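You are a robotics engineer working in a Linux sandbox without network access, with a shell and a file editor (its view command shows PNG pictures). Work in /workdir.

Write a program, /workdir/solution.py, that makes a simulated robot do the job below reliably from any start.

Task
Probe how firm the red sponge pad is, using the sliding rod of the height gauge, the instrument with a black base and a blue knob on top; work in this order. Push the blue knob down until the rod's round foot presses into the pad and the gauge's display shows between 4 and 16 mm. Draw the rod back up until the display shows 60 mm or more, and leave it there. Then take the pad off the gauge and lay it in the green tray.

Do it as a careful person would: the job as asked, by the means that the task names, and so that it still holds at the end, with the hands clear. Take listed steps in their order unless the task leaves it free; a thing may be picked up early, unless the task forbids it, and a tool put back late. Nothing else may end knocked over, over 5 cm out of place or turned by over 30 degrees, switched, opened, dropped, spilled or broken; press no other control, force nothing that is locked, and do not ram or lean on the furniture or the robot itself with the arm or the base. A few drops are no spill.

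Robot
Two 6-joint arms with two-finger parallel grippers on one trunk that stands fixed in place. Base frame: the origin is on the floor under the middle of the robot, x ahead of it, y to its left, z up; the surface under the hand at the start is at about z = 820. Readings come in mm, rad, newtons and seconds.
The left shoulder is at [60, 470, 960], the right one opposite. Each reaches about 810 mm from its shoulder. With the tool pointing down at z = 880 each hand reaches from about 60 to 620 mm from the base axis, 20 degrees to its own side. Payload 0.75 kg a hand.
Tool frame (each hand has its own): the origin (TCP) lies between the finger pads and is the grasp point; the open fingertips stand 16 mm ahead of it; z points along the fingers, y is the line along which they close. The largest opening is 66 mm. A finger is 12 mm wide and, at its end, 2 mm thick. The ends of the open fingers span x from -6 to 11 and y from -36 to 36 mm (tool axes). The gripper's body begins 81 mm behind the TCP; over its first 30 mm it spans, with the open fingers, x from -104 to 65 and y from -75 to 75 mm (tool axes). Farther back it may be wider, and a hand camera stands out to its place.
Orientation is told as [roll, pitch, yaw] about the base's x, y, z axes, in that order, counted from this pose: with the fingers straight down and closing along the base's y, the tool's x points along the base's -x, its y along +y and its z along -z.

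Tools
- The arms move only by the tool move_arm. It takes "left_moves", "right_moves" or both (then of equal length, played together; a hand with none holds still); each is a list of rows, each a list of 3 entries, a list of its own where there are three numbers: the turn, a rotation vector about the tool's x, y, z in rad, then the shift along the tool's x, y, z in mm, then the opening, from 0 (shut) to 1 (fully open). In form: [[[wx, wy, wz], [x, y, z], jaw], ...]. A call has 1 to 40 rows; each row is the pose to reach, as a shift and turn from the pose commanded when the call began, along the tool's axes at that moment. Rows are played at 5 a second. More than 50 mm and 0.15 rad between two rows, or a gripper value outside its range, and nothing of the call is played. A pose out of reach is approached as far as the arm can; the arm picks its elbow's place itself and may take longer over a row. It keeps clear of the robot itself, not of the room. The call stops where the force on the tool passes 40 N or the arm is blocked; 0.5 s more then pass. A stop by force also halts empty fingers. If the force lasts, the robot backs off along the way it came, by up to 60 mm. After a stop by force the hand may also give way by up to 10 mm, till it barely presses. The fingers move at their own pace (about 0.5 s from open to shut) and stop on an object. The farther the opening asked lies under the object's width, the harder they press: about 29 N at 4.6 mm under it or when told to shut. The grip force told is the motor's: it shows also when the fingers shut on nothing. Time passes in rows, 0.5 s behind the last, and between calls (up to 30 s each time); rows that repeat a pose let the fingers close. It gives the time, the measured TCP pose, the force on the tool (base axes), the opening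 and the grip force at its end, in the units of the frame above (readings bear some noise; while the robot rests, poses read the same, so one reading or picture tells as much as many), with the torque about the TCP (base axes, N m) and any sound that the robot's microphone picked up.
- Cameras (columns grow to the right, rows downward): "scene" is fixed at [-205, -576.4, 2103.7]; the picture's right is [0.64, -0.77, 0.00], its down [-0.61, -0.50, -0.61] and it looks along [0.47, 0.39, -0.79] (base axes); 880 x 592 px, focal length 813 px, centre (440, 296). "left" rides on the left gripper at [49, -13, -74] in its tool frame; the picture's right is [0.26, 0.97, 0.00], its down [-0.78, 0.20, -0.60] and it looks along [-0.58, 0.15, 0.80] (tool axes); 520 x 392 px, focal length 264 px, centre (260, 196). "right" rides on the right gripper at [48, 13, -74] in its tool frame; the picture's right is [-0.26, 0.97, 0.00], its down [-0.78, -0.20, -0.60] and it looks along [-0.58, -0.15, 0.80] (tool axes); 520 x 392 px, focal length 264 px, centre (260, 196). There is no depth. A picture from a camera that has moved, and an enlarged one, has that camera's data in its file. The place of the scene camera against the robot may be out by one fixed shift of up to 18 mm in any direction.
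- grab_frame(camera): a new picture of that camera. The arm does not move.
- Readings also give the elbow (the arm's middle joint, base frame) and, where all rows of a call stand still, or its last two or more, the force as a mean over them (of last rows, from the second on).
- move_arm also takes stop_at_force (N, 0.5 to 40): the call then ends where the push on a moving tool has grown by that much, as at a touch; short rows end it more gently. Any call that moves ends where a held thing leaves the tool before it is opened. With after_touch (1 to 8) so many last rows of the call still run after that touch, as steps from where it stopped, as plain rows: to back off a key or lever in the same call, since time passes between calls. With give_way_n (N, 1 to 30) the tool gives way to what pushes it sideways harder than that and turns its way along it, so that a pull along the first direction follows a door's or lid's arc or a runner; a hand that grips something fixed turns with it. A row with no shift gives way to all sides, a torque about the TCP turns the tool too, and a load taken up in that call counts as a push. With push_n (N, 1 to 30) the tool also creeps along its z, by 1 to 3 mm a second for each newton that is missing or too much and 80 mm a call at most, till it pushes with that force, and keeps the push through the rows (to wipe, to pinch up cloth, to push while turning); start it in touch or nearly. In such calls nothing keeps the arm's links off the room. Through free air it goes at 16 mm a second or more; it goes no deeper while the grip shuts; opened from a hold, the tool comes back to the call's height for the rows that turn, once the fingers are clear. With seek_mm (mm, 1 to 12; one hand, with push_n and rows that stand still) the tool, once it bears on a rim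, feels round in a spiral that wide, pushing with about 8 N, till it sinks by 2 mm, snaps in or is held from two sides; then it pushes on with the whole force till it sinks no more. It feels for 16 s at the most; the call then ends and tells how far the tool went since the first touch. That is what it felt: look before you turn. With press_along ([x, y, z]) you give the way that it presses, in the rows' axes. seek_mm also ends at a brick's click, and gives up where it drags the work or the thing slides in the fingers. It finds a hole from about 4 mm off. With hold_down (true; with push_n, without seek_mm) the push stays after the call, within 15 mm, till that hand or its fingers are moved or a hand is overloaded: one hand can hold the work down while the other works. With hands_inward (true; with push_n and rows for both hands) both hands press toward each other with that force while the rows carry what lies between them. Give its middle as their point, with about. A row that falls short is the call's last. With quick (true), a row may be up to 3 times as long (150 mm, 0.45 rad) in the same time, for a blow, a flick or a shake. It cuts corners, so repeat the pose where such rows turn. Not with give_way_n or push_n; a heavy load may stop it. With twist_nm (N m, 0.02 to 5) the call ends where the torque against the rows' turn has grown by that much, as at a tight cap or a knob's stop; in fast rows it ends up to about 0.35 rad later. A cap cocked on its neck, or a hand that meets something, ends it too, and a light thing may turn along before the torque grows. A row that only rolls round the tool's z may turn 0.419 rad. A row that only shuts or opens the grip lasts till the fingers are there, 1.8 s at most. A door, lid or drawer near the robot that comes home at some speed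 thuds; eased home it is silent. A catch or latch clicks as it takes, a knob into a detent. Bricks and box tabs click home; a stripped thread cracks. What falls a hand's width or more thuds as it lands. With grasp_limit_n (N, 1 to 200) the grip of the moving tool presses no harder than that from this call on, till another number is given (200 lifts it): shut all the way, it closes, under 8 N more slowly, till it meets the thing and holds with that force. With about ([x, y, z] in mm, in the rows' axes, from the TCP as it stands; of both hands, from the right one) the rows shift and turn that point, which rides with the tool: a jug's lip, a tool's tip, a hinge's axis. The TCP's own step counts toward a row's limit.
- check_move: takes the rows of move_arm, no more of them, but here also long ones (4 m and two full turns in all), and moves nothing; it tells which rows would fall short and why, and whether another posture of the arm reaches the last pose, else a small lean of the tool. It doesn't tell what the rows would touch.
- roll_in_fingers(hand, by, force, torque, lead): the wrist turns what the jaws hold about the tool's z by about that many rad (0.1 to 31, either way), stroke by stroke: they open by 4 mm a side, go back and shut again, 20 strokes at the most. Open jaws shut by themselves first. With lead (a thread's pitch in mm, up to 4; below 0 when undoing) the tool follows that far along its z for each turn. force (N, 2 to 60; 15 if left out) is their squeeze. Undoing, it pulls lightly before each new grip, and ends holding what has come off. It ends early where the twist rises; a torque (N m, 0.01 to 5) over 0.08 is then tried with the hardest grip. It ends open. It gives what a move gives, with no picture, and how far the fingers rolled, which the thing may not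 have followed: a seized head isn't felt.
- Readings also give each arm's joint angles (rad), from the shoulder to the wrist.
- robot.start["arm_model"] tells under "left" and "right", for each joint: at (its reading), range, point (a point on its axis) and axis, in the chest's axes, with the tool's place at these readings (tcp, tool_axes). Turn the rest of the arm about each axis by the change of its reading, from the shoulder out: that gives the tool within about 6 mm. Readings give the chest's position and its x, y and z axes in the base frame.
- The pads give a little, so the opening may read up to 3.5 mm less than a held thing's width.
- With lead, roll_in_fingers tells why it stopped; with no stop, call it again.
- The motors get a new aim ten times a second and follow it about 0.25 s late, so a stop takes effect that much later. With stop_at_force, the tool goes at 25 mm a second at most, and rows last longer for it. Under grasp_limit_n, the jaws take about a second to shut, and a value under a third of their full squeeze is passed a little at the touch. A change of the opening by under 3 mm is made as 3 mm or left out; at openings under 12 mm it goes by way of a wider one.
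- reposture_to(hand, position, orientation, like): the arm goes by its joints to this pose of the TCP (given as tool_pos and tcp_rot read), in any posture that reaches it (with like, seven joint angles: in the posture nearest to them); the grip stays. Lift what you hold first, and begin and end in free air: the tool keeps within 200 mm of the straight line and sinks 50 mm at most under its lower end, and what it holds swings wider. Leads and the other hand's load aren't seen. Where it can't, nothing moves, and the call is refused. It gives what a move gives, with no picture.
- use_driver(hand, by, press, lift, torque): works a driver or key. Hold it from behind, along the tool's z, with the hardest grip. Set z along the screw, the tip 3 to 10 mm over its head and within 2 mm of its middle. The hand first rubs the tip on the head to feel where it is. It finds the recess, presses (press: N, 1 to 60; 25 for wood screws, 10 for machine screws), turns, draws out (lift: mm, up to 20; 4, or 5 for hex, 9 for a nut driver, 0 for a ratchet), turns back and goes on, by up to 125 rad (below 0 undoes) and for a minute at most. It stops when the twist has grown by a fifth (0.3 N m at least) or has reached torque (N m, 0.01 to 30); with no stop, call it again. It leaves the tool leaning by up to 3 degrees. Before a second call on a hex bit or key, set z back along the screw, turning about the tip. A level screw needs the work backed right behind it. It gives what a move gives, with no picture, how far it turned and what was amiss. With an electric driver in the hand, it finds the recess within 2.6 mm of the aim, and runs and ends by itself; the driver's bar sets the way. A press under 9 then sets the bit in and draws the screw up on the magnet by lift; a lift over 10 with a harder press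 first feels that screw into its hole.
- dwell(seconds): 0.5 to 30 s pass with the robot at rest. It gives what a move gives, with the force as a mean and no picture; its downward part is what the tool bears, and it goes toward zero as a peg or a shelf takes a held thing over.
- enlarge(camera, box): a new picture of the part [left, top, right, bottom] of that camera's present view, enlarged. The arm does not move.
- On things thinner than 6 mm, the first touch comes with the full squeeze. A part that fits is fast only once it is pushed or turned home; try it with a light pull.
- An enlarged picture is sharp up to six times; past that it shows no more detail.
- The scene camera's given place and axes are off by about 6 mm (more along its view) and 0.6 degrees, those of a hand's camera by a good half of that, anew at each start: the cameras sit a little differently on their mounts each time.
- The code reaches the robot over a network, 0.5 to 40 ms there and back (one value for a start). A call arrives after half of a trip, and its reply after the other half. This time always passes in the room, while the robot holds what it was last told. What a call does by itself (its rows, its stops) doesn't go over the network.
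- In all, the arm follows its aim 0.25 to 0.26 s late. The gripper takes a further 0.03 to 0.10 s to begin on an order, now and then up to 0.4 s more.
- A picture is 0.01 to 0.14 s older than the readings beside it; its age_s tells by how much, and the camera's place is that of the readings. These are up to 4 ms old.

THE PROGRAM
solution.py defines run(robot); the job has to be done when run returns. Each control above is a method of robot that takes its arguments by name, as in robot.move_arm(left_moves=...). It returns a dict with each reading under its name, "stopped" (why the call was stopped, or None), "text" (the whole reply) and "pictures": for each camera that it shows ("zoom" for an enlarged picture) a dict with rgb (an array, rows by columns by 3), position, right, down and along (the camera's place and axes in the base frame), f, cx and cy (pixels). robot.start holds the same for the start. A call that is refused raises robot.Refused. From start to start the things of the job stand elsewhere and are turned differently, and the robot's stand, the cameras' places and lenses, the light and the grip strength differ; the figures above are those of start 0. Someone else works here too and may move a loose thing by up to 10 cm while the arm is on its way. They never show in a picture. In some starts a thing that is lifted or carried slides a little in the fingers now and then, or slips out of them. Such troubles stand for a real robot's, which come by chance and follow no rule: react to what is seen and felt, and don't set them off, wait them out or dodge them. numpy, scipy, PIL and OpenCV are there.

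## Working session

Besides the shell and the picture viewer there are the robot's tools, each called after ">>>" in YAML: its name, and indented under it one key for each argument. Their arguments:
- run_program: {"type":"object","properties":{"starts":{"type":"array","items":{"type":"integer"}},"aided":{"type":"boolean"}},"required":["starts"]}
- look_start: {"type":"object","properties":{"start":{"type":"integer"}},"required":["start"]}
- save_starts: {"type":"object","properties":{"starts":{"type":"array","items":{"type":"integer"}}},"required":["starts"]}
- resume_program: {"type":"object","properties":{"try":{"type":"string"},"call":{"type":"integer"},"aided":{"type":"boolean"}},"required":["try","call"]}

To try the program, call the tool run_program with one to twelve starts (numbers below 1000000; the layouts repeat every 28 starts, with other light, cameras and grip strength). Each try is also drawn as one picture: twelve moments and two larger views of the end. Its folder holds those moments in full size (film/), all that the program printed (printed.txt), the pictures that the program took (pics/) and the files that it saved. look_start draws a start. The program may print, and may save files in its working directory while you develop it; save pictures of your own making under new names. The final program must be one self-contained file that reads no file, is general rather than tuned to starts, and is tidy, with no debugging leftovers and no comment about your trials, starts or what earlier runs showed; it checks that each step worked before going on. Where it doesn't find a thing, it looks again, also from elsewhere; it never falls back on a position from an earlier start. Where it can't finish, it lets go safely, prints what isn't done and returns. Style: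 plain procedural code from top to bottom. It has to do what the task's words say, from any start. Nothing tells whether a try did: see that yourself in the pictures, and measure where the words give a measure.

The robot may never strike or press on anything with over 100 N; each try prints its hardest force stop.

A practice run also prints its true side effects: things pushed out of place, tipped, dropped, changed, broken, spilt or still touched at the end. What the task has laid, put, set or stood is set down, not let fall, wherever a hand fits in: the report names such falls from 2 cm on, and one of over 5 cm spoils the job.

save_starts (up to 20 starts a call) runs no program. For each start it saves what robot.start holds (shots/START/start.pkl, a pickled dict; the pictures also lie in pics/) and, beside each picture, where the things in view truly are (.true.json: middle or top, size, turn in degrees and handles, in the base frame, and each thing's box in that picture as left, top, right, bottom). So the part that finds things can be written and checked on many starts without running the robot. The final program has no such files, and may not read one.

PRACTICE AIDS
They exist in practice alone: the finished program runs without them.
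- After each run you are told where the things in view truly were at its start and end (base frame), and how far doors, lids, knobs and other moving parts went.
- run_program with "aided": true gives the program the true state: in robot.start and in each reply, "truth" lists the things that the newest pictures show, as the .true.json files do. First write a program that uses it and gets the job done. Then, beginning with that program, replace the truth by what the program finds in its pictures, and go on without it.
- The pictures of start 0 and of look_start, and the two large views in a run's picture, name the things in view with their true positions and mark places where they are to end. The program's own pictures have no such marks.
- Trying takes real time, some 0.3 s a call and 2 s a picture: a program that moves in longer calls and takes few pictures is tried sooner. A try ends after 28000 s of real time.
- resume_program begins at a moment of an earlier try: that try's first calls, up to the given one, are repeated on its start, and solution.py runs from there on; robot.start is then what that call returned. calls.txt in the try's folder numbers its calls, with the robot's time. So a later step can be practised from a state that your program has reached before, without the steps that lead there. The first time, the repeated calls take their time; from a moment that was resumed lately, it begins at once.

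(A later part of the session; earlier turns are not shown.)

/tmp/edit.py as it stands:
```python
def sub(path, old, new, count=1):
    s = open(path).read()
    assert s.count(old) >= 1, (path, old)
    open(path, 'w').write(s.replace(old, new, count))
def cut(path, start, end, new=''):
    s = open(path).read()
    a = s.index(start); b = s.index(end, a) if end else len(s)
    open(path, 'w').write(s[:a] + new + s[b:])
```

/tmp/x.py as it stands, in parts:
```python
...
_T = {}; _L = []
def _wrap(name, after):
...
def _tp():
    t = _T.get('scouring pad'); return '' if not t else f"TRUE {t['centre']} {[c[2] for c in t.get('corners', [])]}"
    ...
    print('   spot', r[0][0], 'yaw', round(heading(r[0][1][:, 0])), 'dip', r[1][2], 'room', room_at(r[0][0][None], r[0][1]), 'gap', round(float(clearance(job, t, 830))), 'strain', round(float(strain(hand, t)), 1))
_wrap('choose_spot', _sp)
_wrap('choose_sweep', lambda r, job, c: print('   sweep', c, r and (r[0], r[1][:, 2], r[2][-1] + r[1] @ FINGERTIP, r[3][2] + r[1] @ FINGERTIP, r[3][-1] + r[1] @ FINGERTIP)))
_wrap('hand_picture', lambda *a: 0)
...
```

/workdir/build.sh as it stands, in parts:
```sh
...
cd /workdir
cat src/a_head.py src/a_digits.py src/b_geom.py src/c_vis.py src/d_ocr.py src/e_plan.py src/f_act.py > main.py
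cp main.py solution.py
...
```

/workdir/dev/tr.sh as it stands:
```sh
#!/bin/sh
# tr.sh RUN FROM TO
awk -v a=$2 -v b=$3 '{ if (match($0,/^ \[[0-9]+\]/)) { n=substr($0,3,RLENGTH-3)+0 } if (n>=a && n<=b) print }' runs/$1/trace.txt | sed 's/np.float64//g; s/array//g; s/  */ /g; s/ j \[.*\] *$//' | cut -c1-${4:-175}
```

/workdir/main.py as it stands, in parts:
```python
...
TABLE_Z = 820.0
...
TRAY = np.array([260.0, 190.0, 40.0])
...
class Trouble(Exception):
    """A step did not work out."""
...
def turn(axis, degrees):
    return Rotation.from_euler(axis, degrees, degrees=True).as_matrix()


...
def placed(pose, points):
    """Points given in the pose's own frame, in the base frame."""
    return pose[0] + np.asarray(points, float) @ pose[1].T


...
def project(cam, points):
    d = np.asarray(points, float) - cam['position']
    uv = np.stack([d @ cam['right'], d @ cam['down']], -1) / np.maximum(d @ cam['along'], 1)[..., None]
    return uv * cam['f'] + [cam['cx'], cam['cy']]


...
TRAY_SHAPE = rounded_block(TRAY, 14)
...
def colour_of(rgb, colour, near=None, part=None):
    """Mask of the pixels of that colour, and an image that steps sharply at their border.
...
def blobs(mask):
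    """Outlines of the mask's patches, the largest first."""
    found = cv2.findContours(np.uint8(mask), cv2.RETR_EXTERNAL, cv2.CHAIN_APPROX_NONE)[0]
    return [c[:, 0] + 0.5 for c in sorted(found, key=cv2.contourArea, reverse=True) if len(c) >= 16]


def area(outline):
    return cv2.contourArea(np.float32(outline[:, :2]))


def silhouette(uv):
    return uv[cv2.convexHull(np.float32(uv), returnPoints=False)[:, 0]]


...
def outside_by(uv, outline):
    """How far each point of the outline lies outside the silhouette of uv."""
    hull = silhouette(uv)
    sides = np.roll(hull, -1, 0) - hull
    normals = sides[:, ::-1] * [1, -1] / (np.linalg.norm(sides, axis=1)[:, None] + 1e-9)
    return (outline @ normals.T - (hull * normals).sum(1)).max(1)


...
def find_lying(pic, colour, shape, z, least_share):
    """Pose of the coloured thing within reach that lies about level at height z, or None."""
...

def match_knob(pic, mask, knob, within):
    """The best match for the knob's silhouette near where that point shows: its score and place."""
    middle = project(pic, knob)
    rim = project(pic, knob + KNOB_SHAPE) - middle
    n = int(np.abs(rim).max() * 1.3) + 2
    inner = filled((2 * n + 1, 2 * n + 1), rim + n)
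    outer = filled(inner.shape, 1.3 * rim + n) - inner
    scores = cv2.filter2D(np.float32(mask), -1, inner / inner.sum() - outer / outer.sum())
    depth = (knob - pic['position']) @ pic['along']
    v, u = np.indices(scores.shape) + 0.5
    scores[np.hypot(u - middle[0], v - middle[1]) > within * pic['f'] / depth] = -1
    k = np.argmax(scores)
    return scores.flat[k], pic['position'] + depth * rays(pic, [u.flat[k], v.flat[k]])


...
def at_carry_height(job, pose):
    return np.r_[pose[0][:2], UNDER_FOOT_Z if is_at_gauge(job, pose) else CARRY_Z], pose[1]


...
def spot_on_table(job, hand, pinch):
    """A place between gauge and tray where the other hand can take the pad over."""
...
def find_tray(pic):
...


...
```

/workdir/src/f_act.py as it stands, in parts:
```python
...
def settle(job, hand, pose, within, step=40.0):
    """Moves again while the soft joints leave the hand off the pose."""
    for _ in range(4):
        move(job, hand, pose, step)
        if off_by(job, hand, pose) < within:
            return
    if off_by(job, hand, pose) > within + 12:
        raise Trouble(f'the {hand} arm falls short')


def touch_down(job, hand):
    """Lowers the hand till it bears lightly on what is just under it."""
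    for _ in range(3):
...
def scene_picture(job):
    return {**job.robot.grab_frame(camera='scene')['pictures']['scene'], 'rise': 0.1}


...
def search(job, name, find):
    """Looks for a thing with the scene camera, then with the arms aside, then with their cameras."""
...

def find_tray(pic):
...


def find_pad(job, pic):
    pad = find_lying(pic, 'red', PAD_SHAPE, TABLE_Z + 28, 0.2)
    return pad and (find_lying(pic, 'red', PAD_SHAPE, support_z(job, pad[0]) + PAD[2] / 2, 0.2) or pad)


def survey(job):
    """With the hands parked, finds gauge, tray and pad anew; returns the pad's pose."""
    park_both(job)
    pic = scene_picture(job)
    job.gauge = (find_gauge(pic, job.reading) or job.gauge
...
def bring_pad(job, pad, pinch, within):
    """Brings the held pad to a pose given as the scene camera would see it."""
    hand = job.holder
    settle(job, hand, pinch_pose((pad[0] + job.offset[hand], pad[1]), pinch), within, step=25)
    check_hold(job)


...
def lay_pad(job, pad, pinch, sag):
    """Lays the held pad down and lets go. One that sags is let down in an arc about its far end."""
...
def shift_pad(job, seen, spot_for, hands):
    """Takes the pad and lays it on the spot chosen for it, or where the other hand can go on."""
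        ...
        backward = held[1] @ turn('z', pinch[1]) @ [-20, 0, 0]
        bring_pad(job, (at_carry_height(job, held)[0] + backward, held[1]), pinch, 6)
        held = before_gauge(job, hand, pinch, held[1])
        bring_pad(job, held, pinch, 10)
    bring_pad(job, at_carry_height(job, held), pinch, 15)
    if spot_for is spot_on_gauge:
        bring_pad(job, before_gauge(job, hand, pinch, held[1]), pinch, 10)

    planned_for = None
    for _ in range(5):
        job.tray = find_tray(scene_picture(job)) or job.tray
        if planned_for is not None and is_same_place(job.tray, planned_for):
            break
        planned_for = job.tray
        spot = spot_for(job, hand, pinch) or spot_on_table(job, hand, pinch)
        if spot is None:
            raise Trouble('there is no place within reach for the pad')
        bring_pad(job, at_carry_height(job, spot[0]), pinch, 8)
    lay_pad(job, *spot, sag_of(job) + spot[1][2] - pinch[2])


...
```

```bash
cd /workdir && for r in runs/021*; do echo "== $r"; grep -E "sag|   pinch|spot" $r/trace.txt | sed 's/np.float64//g; s/array//g; s/  */ /g' | cut -c1-130; done; dev/tr.sh 021_start296 45 100 170 | grep -v "display\|find\|gauge"
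```

```text
== runs/021_start281
 pinch ('right', (([-29. , 13. , -4.5]), (-45.0), 40))
 spot [331. 194.3 831. ] yaw 131 dip 55 room [31.5] gap 11 strain 6.7
 [56] sag 30 TRUE [329.0, 222.0, 956.0] [963.0, 949.0, 954.0, 956.0]
== runs/021_start282
 pinch ('right', (([-29. , 13. , -4.5]), (-45.0), 40))
 spot [329.1 205.1 831. ] yaw 112 dip 55 room [35.7] gap 19 strain 4.7
 [55] sag 30 TRUE [322.0, 222.0, 944.0] [954.0, 930.0, 938.0, 951.0]
== runs/021_start283
 pinch ('right', (([-29. , 13. , -4.5]), (-45.0), 40))
 pinch ('right', (([-29. , 13. , -4.5]), (-45.0), 40))
 spot [400.5 178.4 831. ] yaw 96 dip 55 room [29.9] gap 9 strain 5.8
 [62] sag 35 TRUE [382.0, 207.0, 961.0] [971.0, 951.0, 957.0, 963.0]
== runs/021_start284
 pinch ('right', (([-29. , 13. , -4.5]), (-45.0), 35))
 pinch ('right', (([-29. , 13. , -4.5]), (-45.0), 35))
 spot [413.2 160.3 831. ] yaw 115 dip 55 room [34.6] gap 16 strain 5.2
 [62] sag 20 TRUE [415.0, 171.0, 971.0] [973.0, 967.0, 971.0, 970.0]
== runs/021_start289
 pinch ('right', (([-29. , 13. , -4.5]), (-45.0), 35))
 spot none
 spot [383.5 -62.6 828. ] yaw 121 dip 45 room [56.] gap 24 strain 3.9
 [60] sag 20 TRUE [386.0, -68.0, 955.0] [956.0, 948.0, 953.0, 958.0]
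 pinch ('left', (([29. , 13. , -4.5]), (-135.0), 65))
 spot [389.2 209.7 831. ] yaw 71 dip 65 room [30.1] gap 20 strain 3.8
 spot [351.6 193. 831. ] yaw 65 dip 65 room [31.1] gap 22 strain 4.0
 [94] sag 40 TRUE [362.0, 183.0, 961.0] [962.0, 965.0, 954.0, 961.0]
== runs/021_start292
 pinch ('right', (([-29. , 13. , -4.5]), (-45.0), 40))
 spot [386.4 165.6 831. ] yaw 107 dip 55 room [35.3] gap 18 strain 3.5
 [55] sag 25 TRUE [376.0, 189.0, 958.0] [962.0, 949.0, 956.0, 960.0]
== runs/021_start296
 pinch ('right', (([-29. , 13. , -4.5]), (-45.0), 40))
 pinch ('right', (([-29. , 13. , -4.5]), (-45.0), 65))
 spot none
 spot [388.2 -87.2 828. ] yaw 90 dip 65 room [39.] gap 49 strain 0.0
 [81] sag 55 TRUE [388.0, -85.0, 970.0] [976.0, 975.0, 972.0, 973.0]
 pinch ('left', (([29. , 13. , -4.5]), (-135.0), 65))
 spot [376.7 160.8 831. ] yaw 101 dip 65 room [38.4] gap 28 strain 0.4
 [117] sag 55 TRUE [377.0, 157.0, 975.0] [980.0, 982.0, 977.0, 977.0]
== runs/021_start301
 pinch ('right', (([-29. , 13. , -4.5]), (-45.0), 40))
 spot none
 spot [441.8 -57.8 828. ] yaw 116 dip 45 room [35.3] gap 24 strain 3.6
 [55] sag 40 TRUE [436.0, -44.0, 958.0] [963.0, 953.0, 957.0, 956.0]
 pinch ('left', (([29. , 13. , -4.5]), (-135.0), 65))
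 spot [403.1 201.5 831. ] yaw 71 dip 65 room [32.9] gap 20 strain 3.8
 [89] sag 35 TRUE [392.0, 203.0, 972.0] [973.0, 980.0, 961.0, 968.0]
== runs/021_start302
 pinch ('right', (([-29. , 13. , -4.5]), (-45.0), 35))
 spot [307.1 201.3 831. ] yaw 132 dip 55 room [30.1] gap 9 strain 6.4
 [57] sag 25 TRUE [293.0, 183.0, 957.0] [965.0, 950.0, 952.0, 957.0]
== runs/021_start303
 pinch ('right', (([-29. , 13. , -4.5]), (-45.0), 35))
 spot none
 spot [398. -76.8 828. ] yaw 120 dip 45 room [40.4] gap 24 strain 4.2
 [59] sag 25 TRUE [381.0, -83.0, 947.0] [953.0, 940.0, 944.0, 948.0]
 pinch ('left', (([29. , 13. , -4.5]), (-135.0), 65))
 spot [366. 189.5 831. ] yaw 77 dip 65 room [32.5] gap 21 strain 1.6
 [93] sag 55 TRUE [365.0, 182.0, 976.0] [979.0, 982.0, 977.0, 975.0]
== runs/021_start304
 pinch ('right', (([-29. , 13. , -4.5]), (-45.0), 40))
 spot none
 spot [394.9 -55.3 828. ] yaw 121 dip 45 room [54.2] gap 24 strain 3.9
 [57] sag 30 TRUE [389.0, -57.0, 953.0] [959.0, 947.0, 951.0, 952.0]
 pinch ('left', (([ 29. , -13. , -4.5]), (135.0), 65))
 spot [376.9 282.3 831. ] yaw -160 dip 85 room [35.1] gap 18 strain 0.2
 [90] sag 50 TRUE [380.0, 270.0, 976.0] [977.0, 980.0, 981.0, 981.0]
== runs/021_start306
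 pinch ('right', (([-29. , 13. , -4.5]), (-45.0), 40))
 spot [335.6 -13.4 831. ] yaw 141 dip 60 room [30.4] gap 16 strain 6.8
 [57] sag 35 TRUE [316.0, 4.0, 954.0] [962.0, 945.0, 952.0, 955.0]
 [45] t=40.1 r to [ 487.4 -262.6 887.6] err [ 0.5 -0.1 -0.1] [ 0. -0.3 -0.3] F [-12.1, -5.6, 3.7] w 66.0 0.2
 [46] t=41.0 r to [ 497.7 -253.1 884.6] err [ 0.7 -0.1 0.1] [0. 0.1 0. ] F [-12.8, -6.2, 2.5] w 66.0 0.0
 touch None
 [47] t=42.8 r to [ 502. -251.9 878.4] err [0. 0. 0.] [0. 0. 0.] F [-10.1, -5.2, 9.4] w 66.0 0.0
 [48] t=45.0 r to [ 502. -251.9 878.4] err [0.5 1.6 0.2] [ 0. -0.2 0.2] F [-4.3, -2.5, 7.3] w 48.0 1.9
 [49] t=46.8 r to [ 502.5 -250.3 878.6] err [ 0. 0.6 -0.1] [ 0. -0. 0.2] F [-7.1, -1.4, 7.7] w 31.6 2.5
 [49] hold right offset [-8.2 -5.5 -0. ] TRUE [514.0, -208.0, 868.0] [867.0, 869.0, 869.0, 869.0]
 [50] t=47.8 r to [ 483.2 -269.2 907.7] err [ 0.1 -1. -17.6] [-1.1 1.6 -0.2] F [12.7, 6.3, -5.6] w 31.2 2.1
 [51] t=48.6 r to [ 483.2 -269.2 907.7] err [ 0.2 -0.6 0.2] [-0.1 -0.2 0.1] F [14.0, 6.7, -7.1] w 31.2 1.9
 [51] hold right offset [ -4.4 -10. 2.9] TRUE [514.0, -208.0, 868.0] [867.0, 869.0, 869.0, 869.0]
 [52] t=50.3 r to [ 383.3 -257.5 931.7] err [ 0.5 -1.2 3.8] [ 0.2 -0.2 -0.1] F [14.0, 4.9, -3.8] w 31.2 0.1
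 [53] t=51.7 r to [ 383.8 -258.7 935.5] err [-1. 0.4 -0.5] [0.1 0. 0.1] F [13.6, 4.0, -2.6] w 26.4 0.1
 [54] t=53.2 r to [ 382.8 -258.3 935. ] err [-0.2 0.1 0.1] [ 0.1 0.1 -0.2] F [9.8, 2.4, -2.9] w 19.2 0.0
 [55] t=54.7 r to [ 382.6 -258.2 935.1] err [-0.4 -0.5 -0.2] [-0.1 0. 0.2] F [10.7, 2.9, -5.4] w 13.2 0.0
 [55] hold None offset None TRUE [514.0, -208.0, 868.0] [867.0, 869.0, 869.0, 869.0]
 !! check_hold the pad is not in the fingers
Trying to lay the pad in the tray: the pad is not in the fingers.
 [56] t=56.5 r to [ 382.2 -258.7 934.9] err [-0.3 0. 0. ] [-0. 0.2 -0.1] F [10.6, 2.4, -5.5] w 65.6 0.0
 [57] t=57.4 r to [ 381.9 -258.7 962.9] err [-3.9 -1. -6.3] [-0.3 0.4 0.2] F [-2.0, 1.5, -9.2] w 65.6 0.0
 [58] t=58.6 r to [ 333.6 -322.4 1020.6] err [4.4 2.5 7.4] [ 0.6 -1.3 0.2] F [12.6, 2.4, 2.4] w 65.6 0.0
 [59] t=61.1 r to [ 300.7 -469.7 1158.1] err [-6. -1.7 1.3] [ 0.5 -0.3 0.3] F [-10.0, 0.8, -12.5] w 65.6 0.0
 pinch ('right', (([-29. , 13. , -4.5]), (-45.0), 65))
 [61] t=63.7 r to [ 337.3 -332.8 962.8] err [ 4.1 -4.7 6.4] [-0.5 -0.2 -0.6] F [1.5, -0.7, 6.7] w 65.6 0.1
 [62] t=64.6 r to [ 359.9 -308.7 912.8] err [-0.9 1.7 0.1] [ 0.3 -0. 0.2] F [3.0, 0.5, 7.8] w 65.6 0.0
 [63] pad [ 416.3 -220.5 832.5] [-0.6 10.8 1.6] [-0.3 -1.6 90.8] 0.91 TRUE [414.0, -221.0, 828.0] [827.0, 829.0, 829.0, 829.0]
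 [64] t=65.9 r to [ 375.9 -278.5 885.5] err [-5. -1.9 -6.4] [-0.4 0.9 0. ] F [-11.9, -6.6, 1.8] w 65.6 0.1
 [65] pad [ 416.5 -222.6 831.7] [ 0.2 -2.1 -0.8] [-0.3 -1.4 90.6] 0.95 TRUE [414.0, -221.0, 828.0] [827.0, 829.0, 829.0, 829.0]
 [66] t=67.0 r to [ 385.6 -270.4 864.7] err [ 0.2 -0.1 -1. ] [-0.2 -0.1 0.1] F [-11.2, -6.6, 2.1] w 65.6 0.0
 [67] pad [ 416.4 -223.7 831.3] [-0.1 -1.1 -0.4] [-0. -1.1 90.2] 0.9 TRUE [414.0, -221.0, 828.0] [827.0, 829.0, 829.0, 829.0]
 [68] t=68.1 r to [ 392.3 -264.1 850.6] err [0.8 0.1 0.9] [ 0.1 -0. 0. ] F [-10.8, -6.4, 3.5] w 65.6 0.1
 [69] t=69.0 r to [ 402.2 -254.2 847.6] err [-0.1 0.2 0.1] [ 0.2 -0.1 0. ] F [-11.0, -7.5, 2.8] w 65.6 0.1
 touch None
 [70] t=70.8 r to [ 404.6 -251.7 840.2] err [0. 0. 0.] [0. 0. 0.] F [-7.2, -6.0, 8.5] w 65.6 0.1
 [71] t=71.9 r to [ 404.6 -251.7 840.2] err [0.2 0.4 0. ] [ 0. 0.1 -0.1] F [-3.1, -2.0, 0.0] w 47.2 1.7 j [ 25. 19. -39.] stopped in row 1 (right hand): the held thing le
 [72] t=73.7 r to [ 404.8 -251.3 840.2] err [0.1 0. 0.2] [ 0.1 -0.1 0. ] F [-1.8, -1.0, -0.7] w 31.6 2.0
 [72] hold right offset [ -4.4 -10. 2.9] TRUE [414.0, -221.0, 828.0] [827.0, 829.0, 829.0, 829.0]
 [73] t=75.0 r to [ 388.1 -270.4 911.2] err [ -3.7 -1. -10.6] [-0.6 1.4 0.1] F [-2.4, -0.9, -9.8] w 31.6 2.4
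 [74] t=75.8 r to [ 388.1 -270.4 911.2] err [-1. -0.6 -0.6] [-0.1 0.1 0.1] F [-2.7, 1.4, -9.3] w 31.6 2.3
 [74] hold right offset [-4.9 -2.4 3.3] TRUE [414.0, -221.0, 828.0] [827.0, 829.0, 829.0, 829.0]
 [75] t=76.7 r to [ 376.8 -240.1 935.2] err [ 1. -2.6 0.2] [-0.2 -0.4 -0.4] F [0.4, -1.1, -10.5] w 31.6 2.2
 [75] hold right offset [-4.9 -2.4 3.3] TRUE [414.0, -221.0, 828.0] [827.0, 829.0, 829.0, 829.0]
 [76] t=77.7 r to [ 376.8 -240.1 980.2] err [ 0.3 0.5 -0.7] [-0.4 0.1 -0.1] F [-0.1, -2.0, -10.3] w 31.6 2.4
 [76] hold right offset [-4.9 -2.4 3.3] TRUE [414.0, -221.0, 828.0] [827.0, 829.0, 829.0, 829.0]
 spot none
 spot [388.2 -87.2 828. ] yaw 90 dip 65 room [39.] gap 49 strain 0.0
 [78] t=80.1 r to [ 367.6 -121.3 980.2] err [-1.1 0.4 13.2] [ 1. -1.5 0.2] F [-8.6, -11.1, -4.8] w 31.6 2.1
 [79] t=80.8 r to [ 367.6 -121.3 980.2] err [-0.1 1.1 1.2] [-0.1 -0. 0.3] F [-11.0, -10.9, -6.0] w 31.6 1.6
 [79] hold right offset [-4.9 -2.4 3.3] TRUE [402.0, -208.0, 968.0] [972.0, 970.0, 971.0, 974.0]
 [81] sag 55 TRUE [388.0, -85.0, 970.0] [976.0, 975.0, 972.0, 973.0]
 [82] t=82.4 r to [390.9 -97.9 911. ] err [-2. -2.1 0. ] [-0.3 0.5 0. ] F [-11.7, -10.7, -0.4] w 31.6 2.0
 [83] t=83.3 r to [ 378.6 -110.3 892.5] err [ 4.8 4. -0.3] [-0. 0.2 0. ] F [5.8, 7.2, 3.9] w 31.6 1.9
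 [84] t=84.2 r to [ 367.6 -121.3 871.2] err [ 0.3 -1.2 -9.6] [-0.4 0.4 -0.4] F [11.7, 12.2, -4.1] w 31.6 1.4
 [85] t=85.0 r to [ 367.6 -121.3 871.2] err [-1.2 -0.8 -2.1] [-0.2 -0.1 0. ] F [7.4, 8.0, -6.0] w 31.6 1.7
 [85] hold right offset [-4.9 -2.4 3.3] TRUE [388.0, -85.0, 970.0] [976.0, 975.0, 972.0, 973.0]
 [86] t=85.7 r to [ 367.6 -121.3 853.2] err [ 1.3 3.6 17.4] [ 1.4 -1.2 0.1] F [2.8, 4.2, 5.8] w 31.6 1.9
 [87] t=86.5 r to [ 367.6 -121.3 853.2] err [ 0.1 0.5 -0. ] [ 0.2 -0.3 0.2] F [2.7, 3.9, 6.1] w 31.6 2.4
 [87] hold right offset [-4.9 -2.4 3.3] TRUE [388.0, -85.0, 970.0] [976.0, 975.0, 972.0, 973.0]
 touch None
 [89] t=90.0 r to [ 368.4 -121.1 839.9] err [0. 0. 0.] [0. 0. 0.] F [2.2, 4.3, 8.6] w 31.6 2.2
 [90] t=90.7 r to [ 368.4 -121.1 845.9] err [-0.8 -0.7 -6. ] [-0.1 0.3 -0.2] F [0.4, 2.1, -0.8] w 31.6 2.1
 [91] t=91.5 r to [ 367.6 -121.8 845.9] err [-2. -2.4 -5.9] [-0.9 0.9 -0.1] F [0.0, -0.1, -5.3] w 31.6 1.6
 [92] t=92.2 r to [ 365.6 -124.2 846. ] err [-1.8 -2.3 -6.1] [-0.8 0.6 0.3] F [-0.6, -0.3, -8.7] w 31.6 1.8
 [93] t=92.9 r to [ 363.8 -126.5 845.9] err [-1. -1.7 -1.8] [-0.3 0.2 -0. ] F [-0.9, -0.8, -10.6] w 31.6 1.9
 [94] t=94.5 r to [ 362.8 -128.2 844.1] err [-0.1 0.6 0.8] [0.1 0.2 0.1] F [-1.7, -1.9, -8.9] w 65.6 0.0
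 [95] t=95.4 r to [ 362.7 -127.6 872.9] err [ 0. -0.4 -1.5] [-0.2 0. -0.2] F [-2.1, -1.7, -10.1] w 65.6 0.1
 [96] t=96.6 r to [ 335.6 -155.3 963.7] err [4. 1.2 4.8] [ 0.8 -0.8 -0.1] F [7.7, 7.4, -2.6] w 65.6 0.1
 [97] t=99.1 r to [ 300.7 -469.7 1158.1] err [-5.9 -1.5 2.8] [ 1.7 -1. 0.3] F [-9.3, 0.0, -11.8] w 65.6 0.1
 pinch ('left', (([29. , 13. , -4.5]), (-135.0), 65))
 [99] t=102.8 l to [304.6 9.2 959.9] err [ 1.4 6.9 -4.4] [ 1.2 -0. 0.6] F [-6.3, 13.9, -0.3] w 66.0 0.0
 [100] t=103.8 l to [328.1 -14. 909.9] err [-2.6 -2.8 0.5] [ 0.2 -0.2 -0.3] F [-8.6, 13.9, 0.8] w 66.0 0.1
```

```bash
cd /workdir && cat > dev/t14.py <<'EOF'
import glob,re,numpy as np,sys
rows=[]
for d in sorted(glob.glob('runs/018*')+glob.glob('runs/02[0-9]*')):
    try: L=open(d+'/trace.txt').read().split('\n')
    except: continue
    ref=None
    for i,l in enumerate(L):
        if 'find green' not in l: continue
        m=re.search(r'\[(\d+)\]\s+find green \(array\(\[\s*([-\d.]+)\s*,\s*([-\d.]+).*float64\(([-\d.]+)\)\) ([-\d.]+)',l)
        if not m:
            rows.append((999,d,l[:60],0,0)); continue
        v=[float(x) for x in m.groups()]
        if 'gauge (' in L[i-1] or 'gauge None' in L[i-1]: ref=v
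        elif ref: rows.append((round(np.hypot(v[1]-ref[1],v[2]-ref[2]),1),d,int(v[0]),round((v[3]-ref[3]+90)%180-90,1),v[4]))
rows.sort(key=lambda r:-r[0]); print(len(rows))
for r in rows[:25]: print(r)
EOF
python3 dev/t14.py
```

```text
137
(np.float64(47.0), 'runs/021_start289', 88, -0.7, 0.56)
(np.float64(13.8), 'runs/020_start5', 168, 0.8, 0.55)
(np.float64(13.7), 'runs/020_start5', 165, 0.6, 0.56)
(np.float64(13.7), 'runs/020_start8', 73, 0.3, 0.68)
(np.float64(13.6), 'runs/020_start13', 153, -0.3, 0.5)
(np.float64(13.5), 'runs/020_start14', 284, -1.3, 0.66)
(np.float64(13.4), 'runs/020_start13', 71, 0.0, 0.51)
(np.float64(13.2), 'runs/020_start14', 282, -1.3, 0.62)
(np.float64(12.3), 'runs/020_start13', 69, -0.4, 0.54)
(np.float64(12.0), 'runs/020_start13', 151, -1.0, 0.57)
(np.float64(11.4), 'runs/020_start20', 175, -0.1, 0.58)
(np.float64(10.9), 'runs/020_start20', 173, -0.4, 0.5)
(np.float64(10.7), 'runs/020_start8', 106, 0.4, 0.54)
(np.float64(10.4), 'runs/020_start8', 103, 0.7, 0.65)
(np.float64(10.0), 'runs/020_start14', 68, -2.0, 0.6)
(np.float64(8.3), 'runs/020_start8', 282, 0.0, 0.55)
(np.float64(8.1), 'runs/020_start14', 71, -2.1, 0.54)
(np.float64(7.5), 'runs/020_start8', 279, 0.2, 0.67)
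(np.float64(7.2), 'runs/020_start8', 188, 0.4, 0.67)
(np.float64(7.2), 'runs/020_start8', 190, 0.3, 0.56)
(np.float64(5.0), 'runs/020_start17', 199, 0.5, 0.55)
(np.float64(4.9), 'runs/020_start17', 197, 0.4, 0.54)
(np.float64(3.6), 'runs/020_start4', 47, -0.3, 0.52)
(np.float64(3.5), 'runs/020_start4', 49, -0.3, 0.46)
(np.float64(3.1), 'runs/020_start0', 133, -0.7, 0.36)
```

```bash
cd /workdir && dev/tr.sh 021_start289 72 95 170 | grep -E "find|spot|sag"; ls runs/021_start289/pics | tr '\n' ' '
```

```text
 [73] find green (([378.9, 206. , 840. ]), (21.9)) 0.86
 [73] find red (([373.1, -51.1, 848. ]), (116.6)) 1.0
 [73] find red (([377.9, -51.6, 828. ]), (116.5)) 1.0
 [88] find green (([422.8, 222.7, 840. ]), (21.2)) 0.56
 spot [389.2 209.7 831. ] yaw 71 dip 65 room [30.1] gap 20 strain 3.8
 [91] find green (([379.5, 204. , 840. ]), (21.5)) 0.59
 spot [351.6 193. 831. ] yaw 65 dip 65 room [31.1] gap 22 strain 4.0
 [93] find green (([379.8, 203.7, 840. ]), (21.6)) 0.49
 [94] sag 40 TRUE [362.0, 183.0, 961.0] [962.0, 965.0, 954.0, 961.0]
000_left.json 000_left.png 000_right.json 000_right.png 000_scene.json 000_scene.png 001_scene.json 001_scene.png 003_zoom.json 003_zoom.png 006_right.json 006_right.png 008_right.json 008_right.png 011_right.json 011_right.png 017_zoom.json 017_zoom.png 019_zoom.json 019_zoom.png 021_zoom.json 021_zoom.png 023_zoom.json 023_zoom.png 026_zoom.json 026_zoom.png 028_zoom.json 028_zoom.png 030_zoom.json 030_zoom.png 032_zoom.json 032_zoom.png 035_zoom.json 035_zoom.png 039_zoom.json 039_zoom.png 043_scene.json 043_scene.png 046_right.json 046_right.png 048_right.json 048_right.png 051_right.json 051_right.png 064_scene.json 064_scene.png 067_scene.json 067_scene.png 068_right.json 068_right.png 083_scene.json 083_scene.png 086_left.json 086_left.png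 089_left.json 089_left.png 091_left.json 091_left.png 101_scene.json 101_scene.png 104_scene.json 104_scene.png 106_scene.json 106_scene.png 107_left.json 107_left.png 122_scene.json 122_scene.png 124_zoom.json 124_zoom.png 
```

```bash
cd /workdir && cat > dev/t15.py <<'EOF'
import sys,json,numpy as np,cv2
sys.path.insert(0,'/workdir')
import main as M
from PIL import Image
def load(p):
    j=json.load(open(p+'.json')); d={k:(np.array(v,float) if isinstance(v,list) else v) for k,v in j.items()}
    d['rgb']=np.array(Image.open(p+'.png').convert('RGB')); d['rise']=0.1; return d
if __name__=='__main__':
    a=load('runs/021_start289/pics/083_scene'); b=load('runs/021_start289/pics/101_scene'); print(a.keys())
    ta=M.find_tray(a); tb=M.find_tray(b); print(ta[0],tb[0])
    mask,image=M.colour_of(b['rgb'],'green')
    im=b['rgb'].copy(); im[mask]=(0,255,0); 
    for t,c in ((ta,(255,255,0)),(tb,(255,0,0))): cv2.polylines(im,[np.int32(M.silhouette(M.project(b,M.placed(t,M.TRAY_SHAPE))))],True,c,1)
    Image.fromarray(np.hstack([b['rgb'],im])[150:450][:, np.r_[130:480,1010:1360]]).resize((1400,600)).save('/tmp/m.png')
EOF
python3 dev/t15.py
```

```text
dict_keys(['position', 'right', 'down', 'along', 'f', 'cx', 'cy', 'age_s', 'rgb', 'rise'])
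[378.93470553 206.03616343 840.        ] [422.78791033 222.66878684 840.        ]
```

View /tmp/m.png

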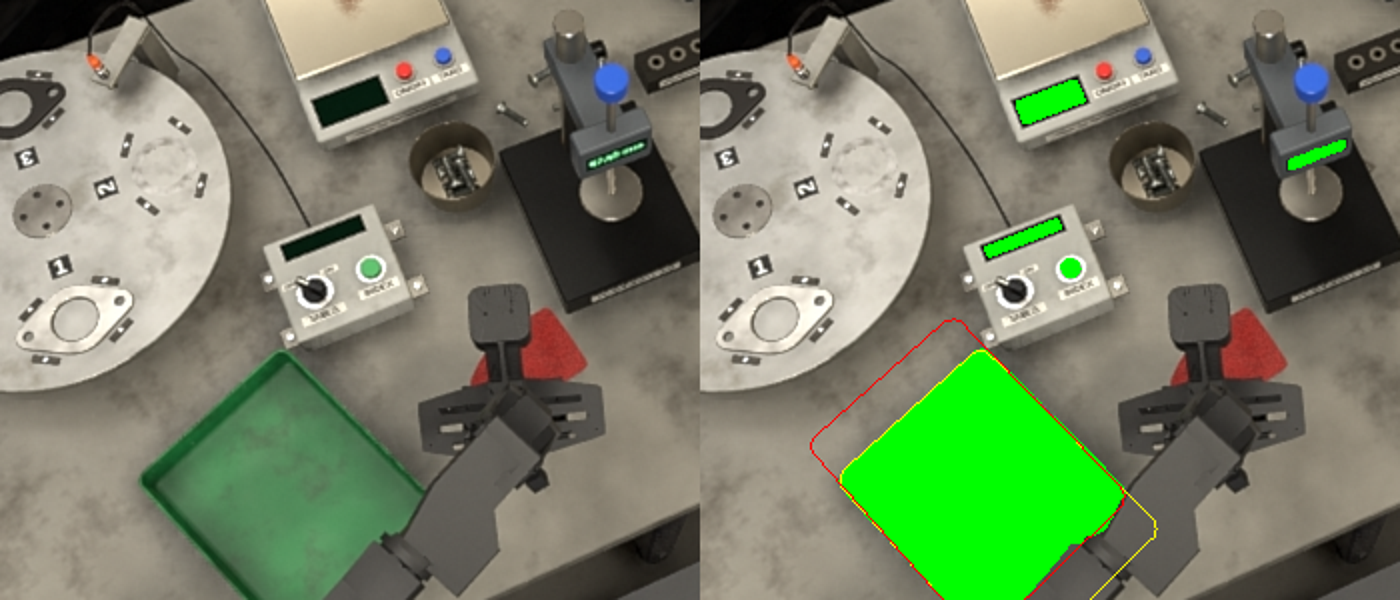

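```bash
cd /workdir && python3 - <<'EOF'
import sys; sys.path.insert(0,'dev')
from edit import *
sub('src/c_vis.py', "def match_knob(pic, mask, knob, within):", '''def find_tray(pic):
    return find_lying(pic, 'green', TRAY_SHAPE, TABLE_Z + TRAY[2] / 2, 0.35)


def tray_has_moved(pic, tray):
    """Whether the tray shows beyond its known outline. An arm that hides a part of it does not matter."""
    known = silhouette(project(pic, placed(tray, TRAY_SHAPE)))
    gaps = [outside_by(known, outline) for outline in blobs(colour_of(pic['rgb'], 'green')[0])
            if area(outline) > 0.1 * area(known)]
    return any(gap.min() < 0 and np.mean(gap > 4) > 0.05 for gap in gaps)


def match_knob(pic, mask, knob, within):''')
cut('src/f_act.py', "def find_tray(pic):", "def find_pad", "")
cut('src/f_act.py', "    planned_for = None", "    lay_pad(job, *spot", '''    for _ in range(4):
        spot = spot_for(job, hand, pinch) or spot_on_table(job, hand, pinch)
        if spot is None:
            raise Trouble('there is no place within reach for the pad')
        bring_pad(job, at_carry_height(job, spot[0]), pinch, 8)
        pic = scene_picture(job)
        if not tray_has_moved(pic, job.tray):
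            break
        job.tray = find_tray(pic) or job.tray
''')
sub('src/z_debug.py', "_wrap('choose_spot', _sp)", "_wrap('choose_spot', _sp)\n_wrap('tray_has_moved', lambda r, *a: print(f\" [{_T['n']}]   tray moved\", r))")
EOF
./build.sh && cat > dev/t16.py <<'EOF'
import sys,glob,numpy as np
sys.path.insert(0,'/workdir'); sys.path.insert(0,'/workdir/dev')
import main as M
from t15 import load
n=fa=0; miss=[]
rng=np.random.default_rng(0)
for d in sorted(glob.glob('runs/021*')+glob.glob('runs/018*')):
    fs=sorted(glob.glob(d+'/pics/*_scene.png'))
    t=M.find_tray(load(fs[0][:-4]))
    for f in fs[1:]:
        p=load(f[:-4]); n+=1
        if M.tray_has_moved(p,t): fa+=1; print('alarm',f)
        for dist in (20,40,100):
            a=rng.uniform(0,360); miss.append((dist,not M.tray_has_moved(p,(t[0]+dist*M.turn('z',a)[:,0],t[1]))))
print(n,fa,[(d,np.mean([m for dd,m in miss if dd==d]).round(2)) for d in (20,40,100)])
EOF
python3 dev/t16.py
cat > dev/x7.py <<'EOF'
_probe = probe_pad
def probe_pad(job):
    if not _S:
        _S.append(1)
        pad = survey(job)
        rng = np.random.default_rng(int(job.robot.start['pictures']['scene']['rgb'].sum()))
        def spot(job, hand, pinch):
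            kind = rng.choice(['table', 'base'])
            c = placed(job.gauge, [-125, rng.uniform(-40, 20), 8]) if kind == 'table' else placed(job.gauge, [-25, rng.choice([-1, 1]) * 42, 48])
            print('PUT', kind, c)
            return (c, turn('z', rng.uniform(-15, 15)) @ pad[1]), pinch
        shift_pad(job, pad, spot, ['right']); job.laid = False
        survey(job); print('NOW', f"[{_T['n']}]", _tp())
    _probe(job)
    print('PROBED', f"[{_T['n']}]", _tp())
_S = []
EOF
cat dev/x7.py src/z_debug.py > /tmp/x.py && ./build.sh /tmp/x.py
```

```text
149 0 [(20, np.float64(0.01)), (40, np.float64(0.01)), (100, np.float64(0.0))]
```

>>> run_program:
  starts: [2,3,9,12,16,18,24,25]
  aided: true

```text
start 2: the program ran to its end; ended at 292 s after 277 calls; force stops 2, the hardest at 40 N; side effects: stud was pushed out of place; stud was pushed out of place; height gauge was pushed out of place; stud was pushed out of place; stud was pushed out of place; picture: runs/022_start2/film.png
truly, at the start (base frame, mm): gauge plunger middle [533.0, -210.0, 1026.0], slid to 1.3 (shut 0.0, open 70.0); scouring pad middle [513.0, -210.0, 868.0]; green tray top [329.0, 198.0, 823.0], turned -88.0 degrees; green tray middle [329.0, 198.0, 840.0], turned -88.0 degrees
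truly, at the end (base frame, mm): gauge plunger middle [626.0, -206.0, 1023.0], slid to 4.5 (shut 0.0, open 70.0); scouring pad middle [327.0, 165.0, 832.0]; green tray top [328.0, 197.0, 823.0], turned -88.0 degrees; green tray middle [328.0, 197.0, 840.0], turned -88.0 degrees; steel flange middle [637.0, 325.0, 891.0], turned -90.0 degrees
truly, parts that move: gauge plunger slides from 0 (shut) to 70 (open) mm: 1.3 at the start, 1.3 to 57.1 on the way, 4.5 at the end; round table index button slides from 0 (shut) to 4 (open) mm: -0 at the start, -0 to -0 on the way, -0 at the end; upper bench drawer slides from 0 (shut) to 360 (open) mm: 0 at the start, 0 to 0 on the way, 0 at the end; round table power switch turns from 0 (shut) to 90 (open) degrees: 0 at the start, 0 to 0 on the way, 0 at the end; scale tare button slides from 0 (shut) to 4 (open) mm: -0 at the start, -0 to -0 on the way, -0 at the end; scale power button slides from 0 (shut) to 4 (open) mm: -0 at the start, -0 to -0 on the way, -0 at the end
PUT table [ 411.4 -220.2  828. ]
NOW [35] TRUE [414.0, -235.0, 828.0] [829.0, 829.0, 829.0, 827.0]
The pad is not under the foot; putting it back.
The rod is up: the display shows 68.6 mm.
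Trying to press the rod into the pad: the pad is not under the foot.
The pad is not under the foot; putting it back.
The rod is up: the display shows 66.8 mm.
The pad does not lie free and flat; pushing it clear.
Trying to press the rod into the pad: the pad is not under the foot.
The pad is not under the foot; putting it back.
The rod is up: the display shows 66.7 mm.
Trying to press the rod into the pad: the pad is not under the foot.
The pad is not under the foot; putting it back.
The rod is up: the display shows 65.9 mm.
Trying to press the rod into the pad: the right arm stopped in row 6 (right hand): the force on the tool passed its limit at 40 N (the readings are from after the stop); the commanded pose is now the measured one.
Rod pressed down: the display shows 12.9 mm.
PROBED [205] TRUE [592.0, -207.0, 868.0] [867.0, 867.0, 868.0, 862.0]
The rod is up: the display shows 66.1 mm.
Trying to lay the pad in the tray: the right arm stopped in row 1 (right hand): the force on the tool passed its limit at 40 N (the readings are from after the stop); the commanded pose is now the measured one.
The pad lies in the tray.
The rod is up: the display shows 65.5 mm.
Done.

start 3: the program ran to its end; ended at 204 s after 188 calls; force stops 0; side effects: none; picture: runs/022_start3/film.png
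truly, at the start (base frame, mm): gauge plunger middle [583.0, -210.0, 1026.0], slid to 1.3 (shut 0.0, open 70.0); scouring pad middle [563.0, -210.0, 868.0]; green tray top [424.0, 207.0, 823.0], turned 45.0 degrees; green tray middle [424.0, 207.0, 840.0], turned 45.0 degrees
truly, at the end (base frame, mm): gauge plunger middle [598.0, -205.0, 1022.0], slid to 4.9 (shut 0.0, open 70.0); scouring pad middle [406.0, 191.0, 832.0]; green tray top [421.0, 209.0, 823.0], turned 45.0 degrees; green tray middle [421.0, 209.0, 840.0], turned 45.0 degrees
truly, parts that move: gauge plunger slides from 0 (shut) to 70 (open) mm: 1.3 at the start, 1.3 to 57.2 on the way, 4.9 at the end; round table index button slides from 0 (shut) to 4 (open) mm: -0 at the start, -0 to -0 on the way, -0 at the end; upper bench drawer slides from 0 (shut) to 360 (open) mm: 0 at the start, 0 to 0 on the way, 0 at the end; round table power switch turns from 0 (shut) to 90 (open) degrees: 0 at the start, 0 to 0 on the way, 0 at the end; scale power button slides from 0 (shut) to 4 (open) mm: -0 at the start, -0 to -0 on the way, -0 at the end; small round table turns from 0 (shut) to 360 (open) degrees: -0 at the start, -0 to -0 on the way, -0 at the end
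PUT table [ 466.9 -233.3  828. ]
NOW [38] TRUE [441.0, -226.0, 828.0] [829.0, 829.0, 829.0, 827.0]
The pad is not under the foot; putting it back.
The rod is up: the display shows 68.5 mm.
Rod pressed down: the display shows 12.8 mm.
PROBED [101] TRUE [560.0, -217.0, 868.0] [867.0, 863.0, 863.0, 867.0]
The rod is up: the display shows 65.5 mm.
The pad lies in the tray.
The rod is up: the display shows 65.1 mm.
Done.

start 9: the program ran to its end; ended at 160 s after 156 calls; force stops 0; side effects: none; picture: runs/022_start9/film.png
truly, at the start (base frame, mm): gauge plunger middle [533.0, -210.0, 1026.0], slid to 1.3 (shut 0.0, open 70.0); scouring pad middle [513.0, -210.0, 868.0]; green tray top [386.0, 190.0, 823.0], turned 22.0 degrees; green tray middle [386.0, 190.0, 840.0], turned 22.0 degrees
truly, at the end (base frame, mm): gauge plunger middle [536.0, -209.0, 1022.0], slid to 5.2 (shut 0.0, open 70.0); scouring pad middle [338.0, 181.0, 832.0]; green tray top [386.0, 191.0, 823.0], turned 22.0 degrees; green tray middle [386.0, 191.0, 840.0], turned 22.0 degrees; steel flange middle [637.0, 325.0, 891.0], turned -90.0 degrees
truly, parts that move: gauge plunger slides from 0 (shut) to 70 (open) mm: 1.3 at the start, 1.3 to 57 on the way, 5.2 at the end; round table index button slides from 0 (shut) to 4 (open) mm: -0 at the start, -0 to -0 on the way, -0 at the end; round table power switch turns from 0 (shut) to 90 (open) degrees: 0 at the start, 0 to 0 on the way, 0 at the end
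PUT base [ 517.8 -178.9  868. ]
NOW [40] TRUE [504.0, -165.0, 868.0] [869.0, 869.0, 869.0, 867.0]
The pad is not under the foot; putting it back.
The rod is up: the display shows 68.4 mm.
Rod pressed down: the display shows 13.0 mm.
PROBED [100] TRUE [511.0, -203.0, 868.0] [869.0, 862.0, 862.0, 866.0]
The rod is up: the display shows 64.9 mm.
The pad lies in the tray.
The rod is up: the display shows 64.8 mm.
Done.

start 12: the program ran to its end; ended at 157 s after 151 calls; force stops 0; side effects: none; picture: runs/022_start12/film.png
truly, at the start (base frame, mm): gauge plunger middle [583.0, -210.0, 1026.0], slid to 1.3 (shut 0.0, open 70.0); scouring pad middle [563.0, -210.0, 868.0]; green tray top [379.0, 144.0, 823.0], turned 84.0 degrees
truly, at the end (base frame, mm): gauge plunger middle [583.0, -210.0, 1024.0], slid to 3.8 (shut 0.0, open 70.0); scouring pad middle [392.0, 191.0, 832.0]; green tray top [379.0, 144.0, 823.0], turned 84.0 degrees
truly, parts that move: gauge plunger slides from 0 (shut) to 70 (open) mm: 1.3 at the start, 1.3 to 56.8 on the way, 3.8 at the end; round table index button slides from 0 (shut) to 4 (open) mm: -0 at the start, -0 to -0 on the way, -0 at the end; round table power switch turns from 0 (shut) to 90 (open) degrees: 0 at the start, 0 to 0 on the way, 0 at the end
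PUT base [ 555.3 -170.9  868. ]
NOW [37] TRUE [555.0, -171.0, 868.0] [869.0, 869.0, 869.0, 867.0]
The pad is not under the foot; putting it back.
The rod is up: the display shows 68.3 mm.
Rod pressed down: the display shows 13.2 mm.
PROBED [99] TRUE [562.0, -214.0, 868.0] [868.0, 862.0, 862.0, 867.0]
The rod is up: the display shows 66.4 mm.
The pad lies in the tray.
The rod is up: the display shows 66.2 mm.
Done.

start 16: the program ran to its end; ended at 163 s after 155 calls; force stops 0; side effects: none; picture: runs/022_start16/film.png
truly, at the start (base frame, mm): gauge plunger middle [533.0, -210.0, 1026.0], slid to 1.3 (shut 0.0, open 70.0); scouring pad middle [513.0, -210.0, 868.0]; green tray top [352.0, 183.0, 823.0], turned -72.0 degrees; green tray middle [352.0, 183.0, 840.0], turned -72.0 degrees
truly, at the end (base frame, mm): gauge plunger middle [555.0, -200.0, 1022.0], slid to 5.0 (shut 0.0, open 70.0); scouring pad middle [360.0, 156.0, 832.0]; green tray top [351.0, 182.0, 823.0], turned -72.0 degrees; green tray middle [351.0, 182.0, 840.0], turned -72.0 degrees; steel flange middle [637.0, 325.0, 891.0], turned -90.0 degrees
truly, parts that move: gauge plunger slides from 0 (shut) to 70 (open) mm: 1.3 at the start, 1.3 to 57.4 on the way, 5 at the end; round table index button slides from 0 (shut) to 4 (open) mm: -0 at the start, -0 to -0 on the way, -0 at the end; upper bench drawer slides from 0 (shut) to 360 (open) mm: 0 at the start, 0 to 0 on the way, 0 at the end; round table power switch turns from 0 (shut) to 90 (open) degrees: 0 at the start, 0 to 0 on the way, 0 at the end; scale tare button slides from 0 (shut) to 4 (open) mm: -0 at the start, -0 to -0 on the way, -0 at the end; small round table turns from 0 (shut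) to 360 (open) degrees: -0 at the start, -0 to -0 on the way, -0 at the end
PUT table [ 404.  -234.1  828. ]
NOW [37] TRUE [399.0, -241.0, 828.0] [827.0, 829.0, 829.0, 829.0]
The pad is not under the foot; putting it back.
The rod is up: the display shows 68.5 mm.
Rod pressed down: the display shows 12.6 mm.
PROBED [97] TRUE [507.0, -205.0, 868.0] [867.0, 869.0, 863.0, 863.0]
The rod is up: the display shows 65.2 mm.
The pad lies in the tray.
The rod is up: the display shows 65.0 mm.
Done.

start 18: the program ran to its end; ended at 159 s after 161 calls; force stops 0; side effects: none; picture: runs/022_start18/film.png
truly, at the start (base frame, mm): gauge plunger middle [583.0, -210.0, 1026.0], slid to 1.3 (shut 0.0, open 70.0); scouring pad middle [563.0, -210.0, 868.0]; green tray top [476.0, 65.0, 823.0], turned -93.0 degrees
truly, at the end (base frame, mm): gauge plunger middle [611.0, -199.0, 1025.0], slid to 2.2 (shut 0.0, open 70.0); scouring pad middle [485.0, 84.0, 832.0]; green tray top [476.0, 65.0, 823.0], turned -93.0 degrees
truly, parts that move: gauge plunger slides from 0 (shut) to 70 (open) mm: 1.3 at the start, 1.3 to 57.4 on the way, 2.2 at the end; round table index button slides from 0 (shut) to 4 (open) mm: -0 at the start, -0 to -0 on the way, -0 at the end; upper bench drawer slides from 0 (shut) to 360 (open) mm: 0 at the start, 0 to 0 on the way, 0 at the end; round table power switch turns from 0 (shut) to 90 (open) degrees: 0 at the start, 0 to 0 on the way, 0 at the end; scale power button slides from 0 (shut) to 4 (open) mm: -0 at the start, -0 to -0 on the way, -0 at the end
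PUT table [ 442.7 -218.4  828. ]
NOW [34] TRUE [457.0, -203.0, 828.0] [827.0, 829.0, 829.0, 829.0]
The pad is not under the foot; putting it back.
The rod is up: the display shows 68.6 mm.
Rod pressed down: the display shows 12.6 mm.
PROBED [96] TRUE [564.0, -200.0, 868.0] [869.0, 863.0, 863.0, 867.0]
The rod is up: the display shows 68.1 mm.
The pad lies in the tray.
The rod is up: the display shows 67.8 mm.
Done.

start 24: the program ran to its end; ended at 243 s after 220 calls; force stops 0; side effects: none; picture: runs/022_start24/film.png
truly, at the start (base frame, mm): gauge plunger middle [533.0, -210.0, 1026.0], slid to 1.3 (shut 0.0, open 70.0); scouring pad middle [513.0, -210.0, 868.0]; green tray top [385.0, 225.0, 823.0], turned -77.0 degrees; green tray middle [385.0, 225.0, 840.0], turned -77.0 degrees
truly, at the end (base frame, mm): gauge plunger middle [538.0, -203.0, 1023.0], slid to 4.1 (shut 0.0, open 70.0); scouring pad middle [389.0, 193.0, 832.0]; green tray top [381.0, 226.0, 823.0], turned -77.0 degrees; green tray middle [381.0, 226.0, 840.0], turned -77.0 degrees; steel flange middle [637.0, 325.0, 891.0], turned -90.0 degrees
truly, parts that move: gauge plunger slides from 0 (shut) to 70 (open) mm: 1.3 at the start, 1.3 to 56.7 on the way, 4.1 at the end; upper bench drawer slides from 0 (shut) to 360 (open) mm: 0 at the start, 0 to 0 on the way, 0 at the end; round table index button slides from 0 (shut) to 4 (open) mm: -0 at the start, -0 to -0 on the way, -0 at the end; round table power switch turns from 0 (shut) to 90 (open) degrees: 0 at the start, 0 to 0 on the way, 0 at the end; scale tare button slides from 0 (shut) to 4 (open) mm: -0 at the start, -0 to -0 on the way, -0 at the end; small round table turns from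 0 (shut) to 360 (open) degrees: -0 at the start, -0 to -0 on the way, -0 at the end
PUT table [ 396.4 -222.4  828. ]
Trying to press the rod into the pad: the pad is not in the fingers.
The pad is not under the foot; putting it back.
The rod is up: the display shows 68.6 mm.
The pad does not lie free and flat; pushing it clear.
Trying to press the rod into the pad: the pad is not under the foot.
The pad is not under the foot; putting it back.
The rod is up: the display shows 68.5 mm.
Rod pressed down: the display shows 13.3 mm.
PROBED [131] TRUE [509.0, -207.0, 868.0] [866.0, 868.0, 868.0, 868.0]
The rod is up: the display shows 66.0 mm.
The pad lies in the tray.
The rod is up: the display shows 65.9 mm.
Done.

start 25: the program ran to its end; ended at 210 s after 200 calls; force stops 0; side effects: none; picture: runs/022_start25/film.png
truly, at the start (base frame, mm): gauge plunger middle [533.0, -260.0, 1026.0], slid to 1.3 (shut 0.0, open 70.0); scouring pad middle [513.0, -260.0, 868.0]; green tray top [390.0, 129.0, 823.0], turned 63.0 degrees; height gauge middle [560.0, -260.0, 960.0], turned -90.0 degrees
truly, at the end (base frame, mm): gauge plunger middle [568.0, -252.0, 1023.0], slid to 4.1 (shut 0.0, open 70.0); scouring pad middle [393.0, 185.0, 832.0]; green tray top [390.0, 129.0, 823.0], turned 63.0 degrees
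truly, parts that move: gauge plunger slides from 0 (shut) to 70 (open) mm: 1.3 at the start, 1.3 to 56.6 on the way, 4.1 at the end; round table index button slides from 0 (shut) to 4 (open) mm: -0 at the start, -0 to -0 on the way, -0 at the end; upper bench drawer slides from 0 (shut) to 360 (open) mm: 0 at the start, 0 to 0 on the way, 0 at the end; round table power switch turns from 0 (shut) to 90 (open) degrees: 0 at the start, 0 to 0 on the way, 0 at the end; scale power button slides from 0 (shut) to 4 (open) mm: -0 at the start, -0 to -0 on the way, -0 at the end; small round table turns from 0 (shut) to 360 (open) degrees: -0 at the start, -0 to -0 on the way, -0 at the end
PUT table [ 417.8 -298.4  828. ]
NOW [36] TRUE [401.0, -294.0, 828.0] [829.0, 829.0, 829.0, 827.0]
The pad is not under the foot; putting it back.
The rod is up: the display shows 68.5 mm.
Trying to press the rod into the pad: the pad is not under the foot.
The pad is not under the foot; putting it back.
The rod is up: the display shows 67.6 mm.
Rod pressed down: the display shows 13.4 mm.
PROBED [138] TRUE [548.0, -253.0, 868.0] [868.0, 862.0, 862.0, 867.0]
The rod is up: the display shows 66.1 mm.
The pad lies in the tray.
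The rod is up: the display shows 65.9 mm.
Done.
```

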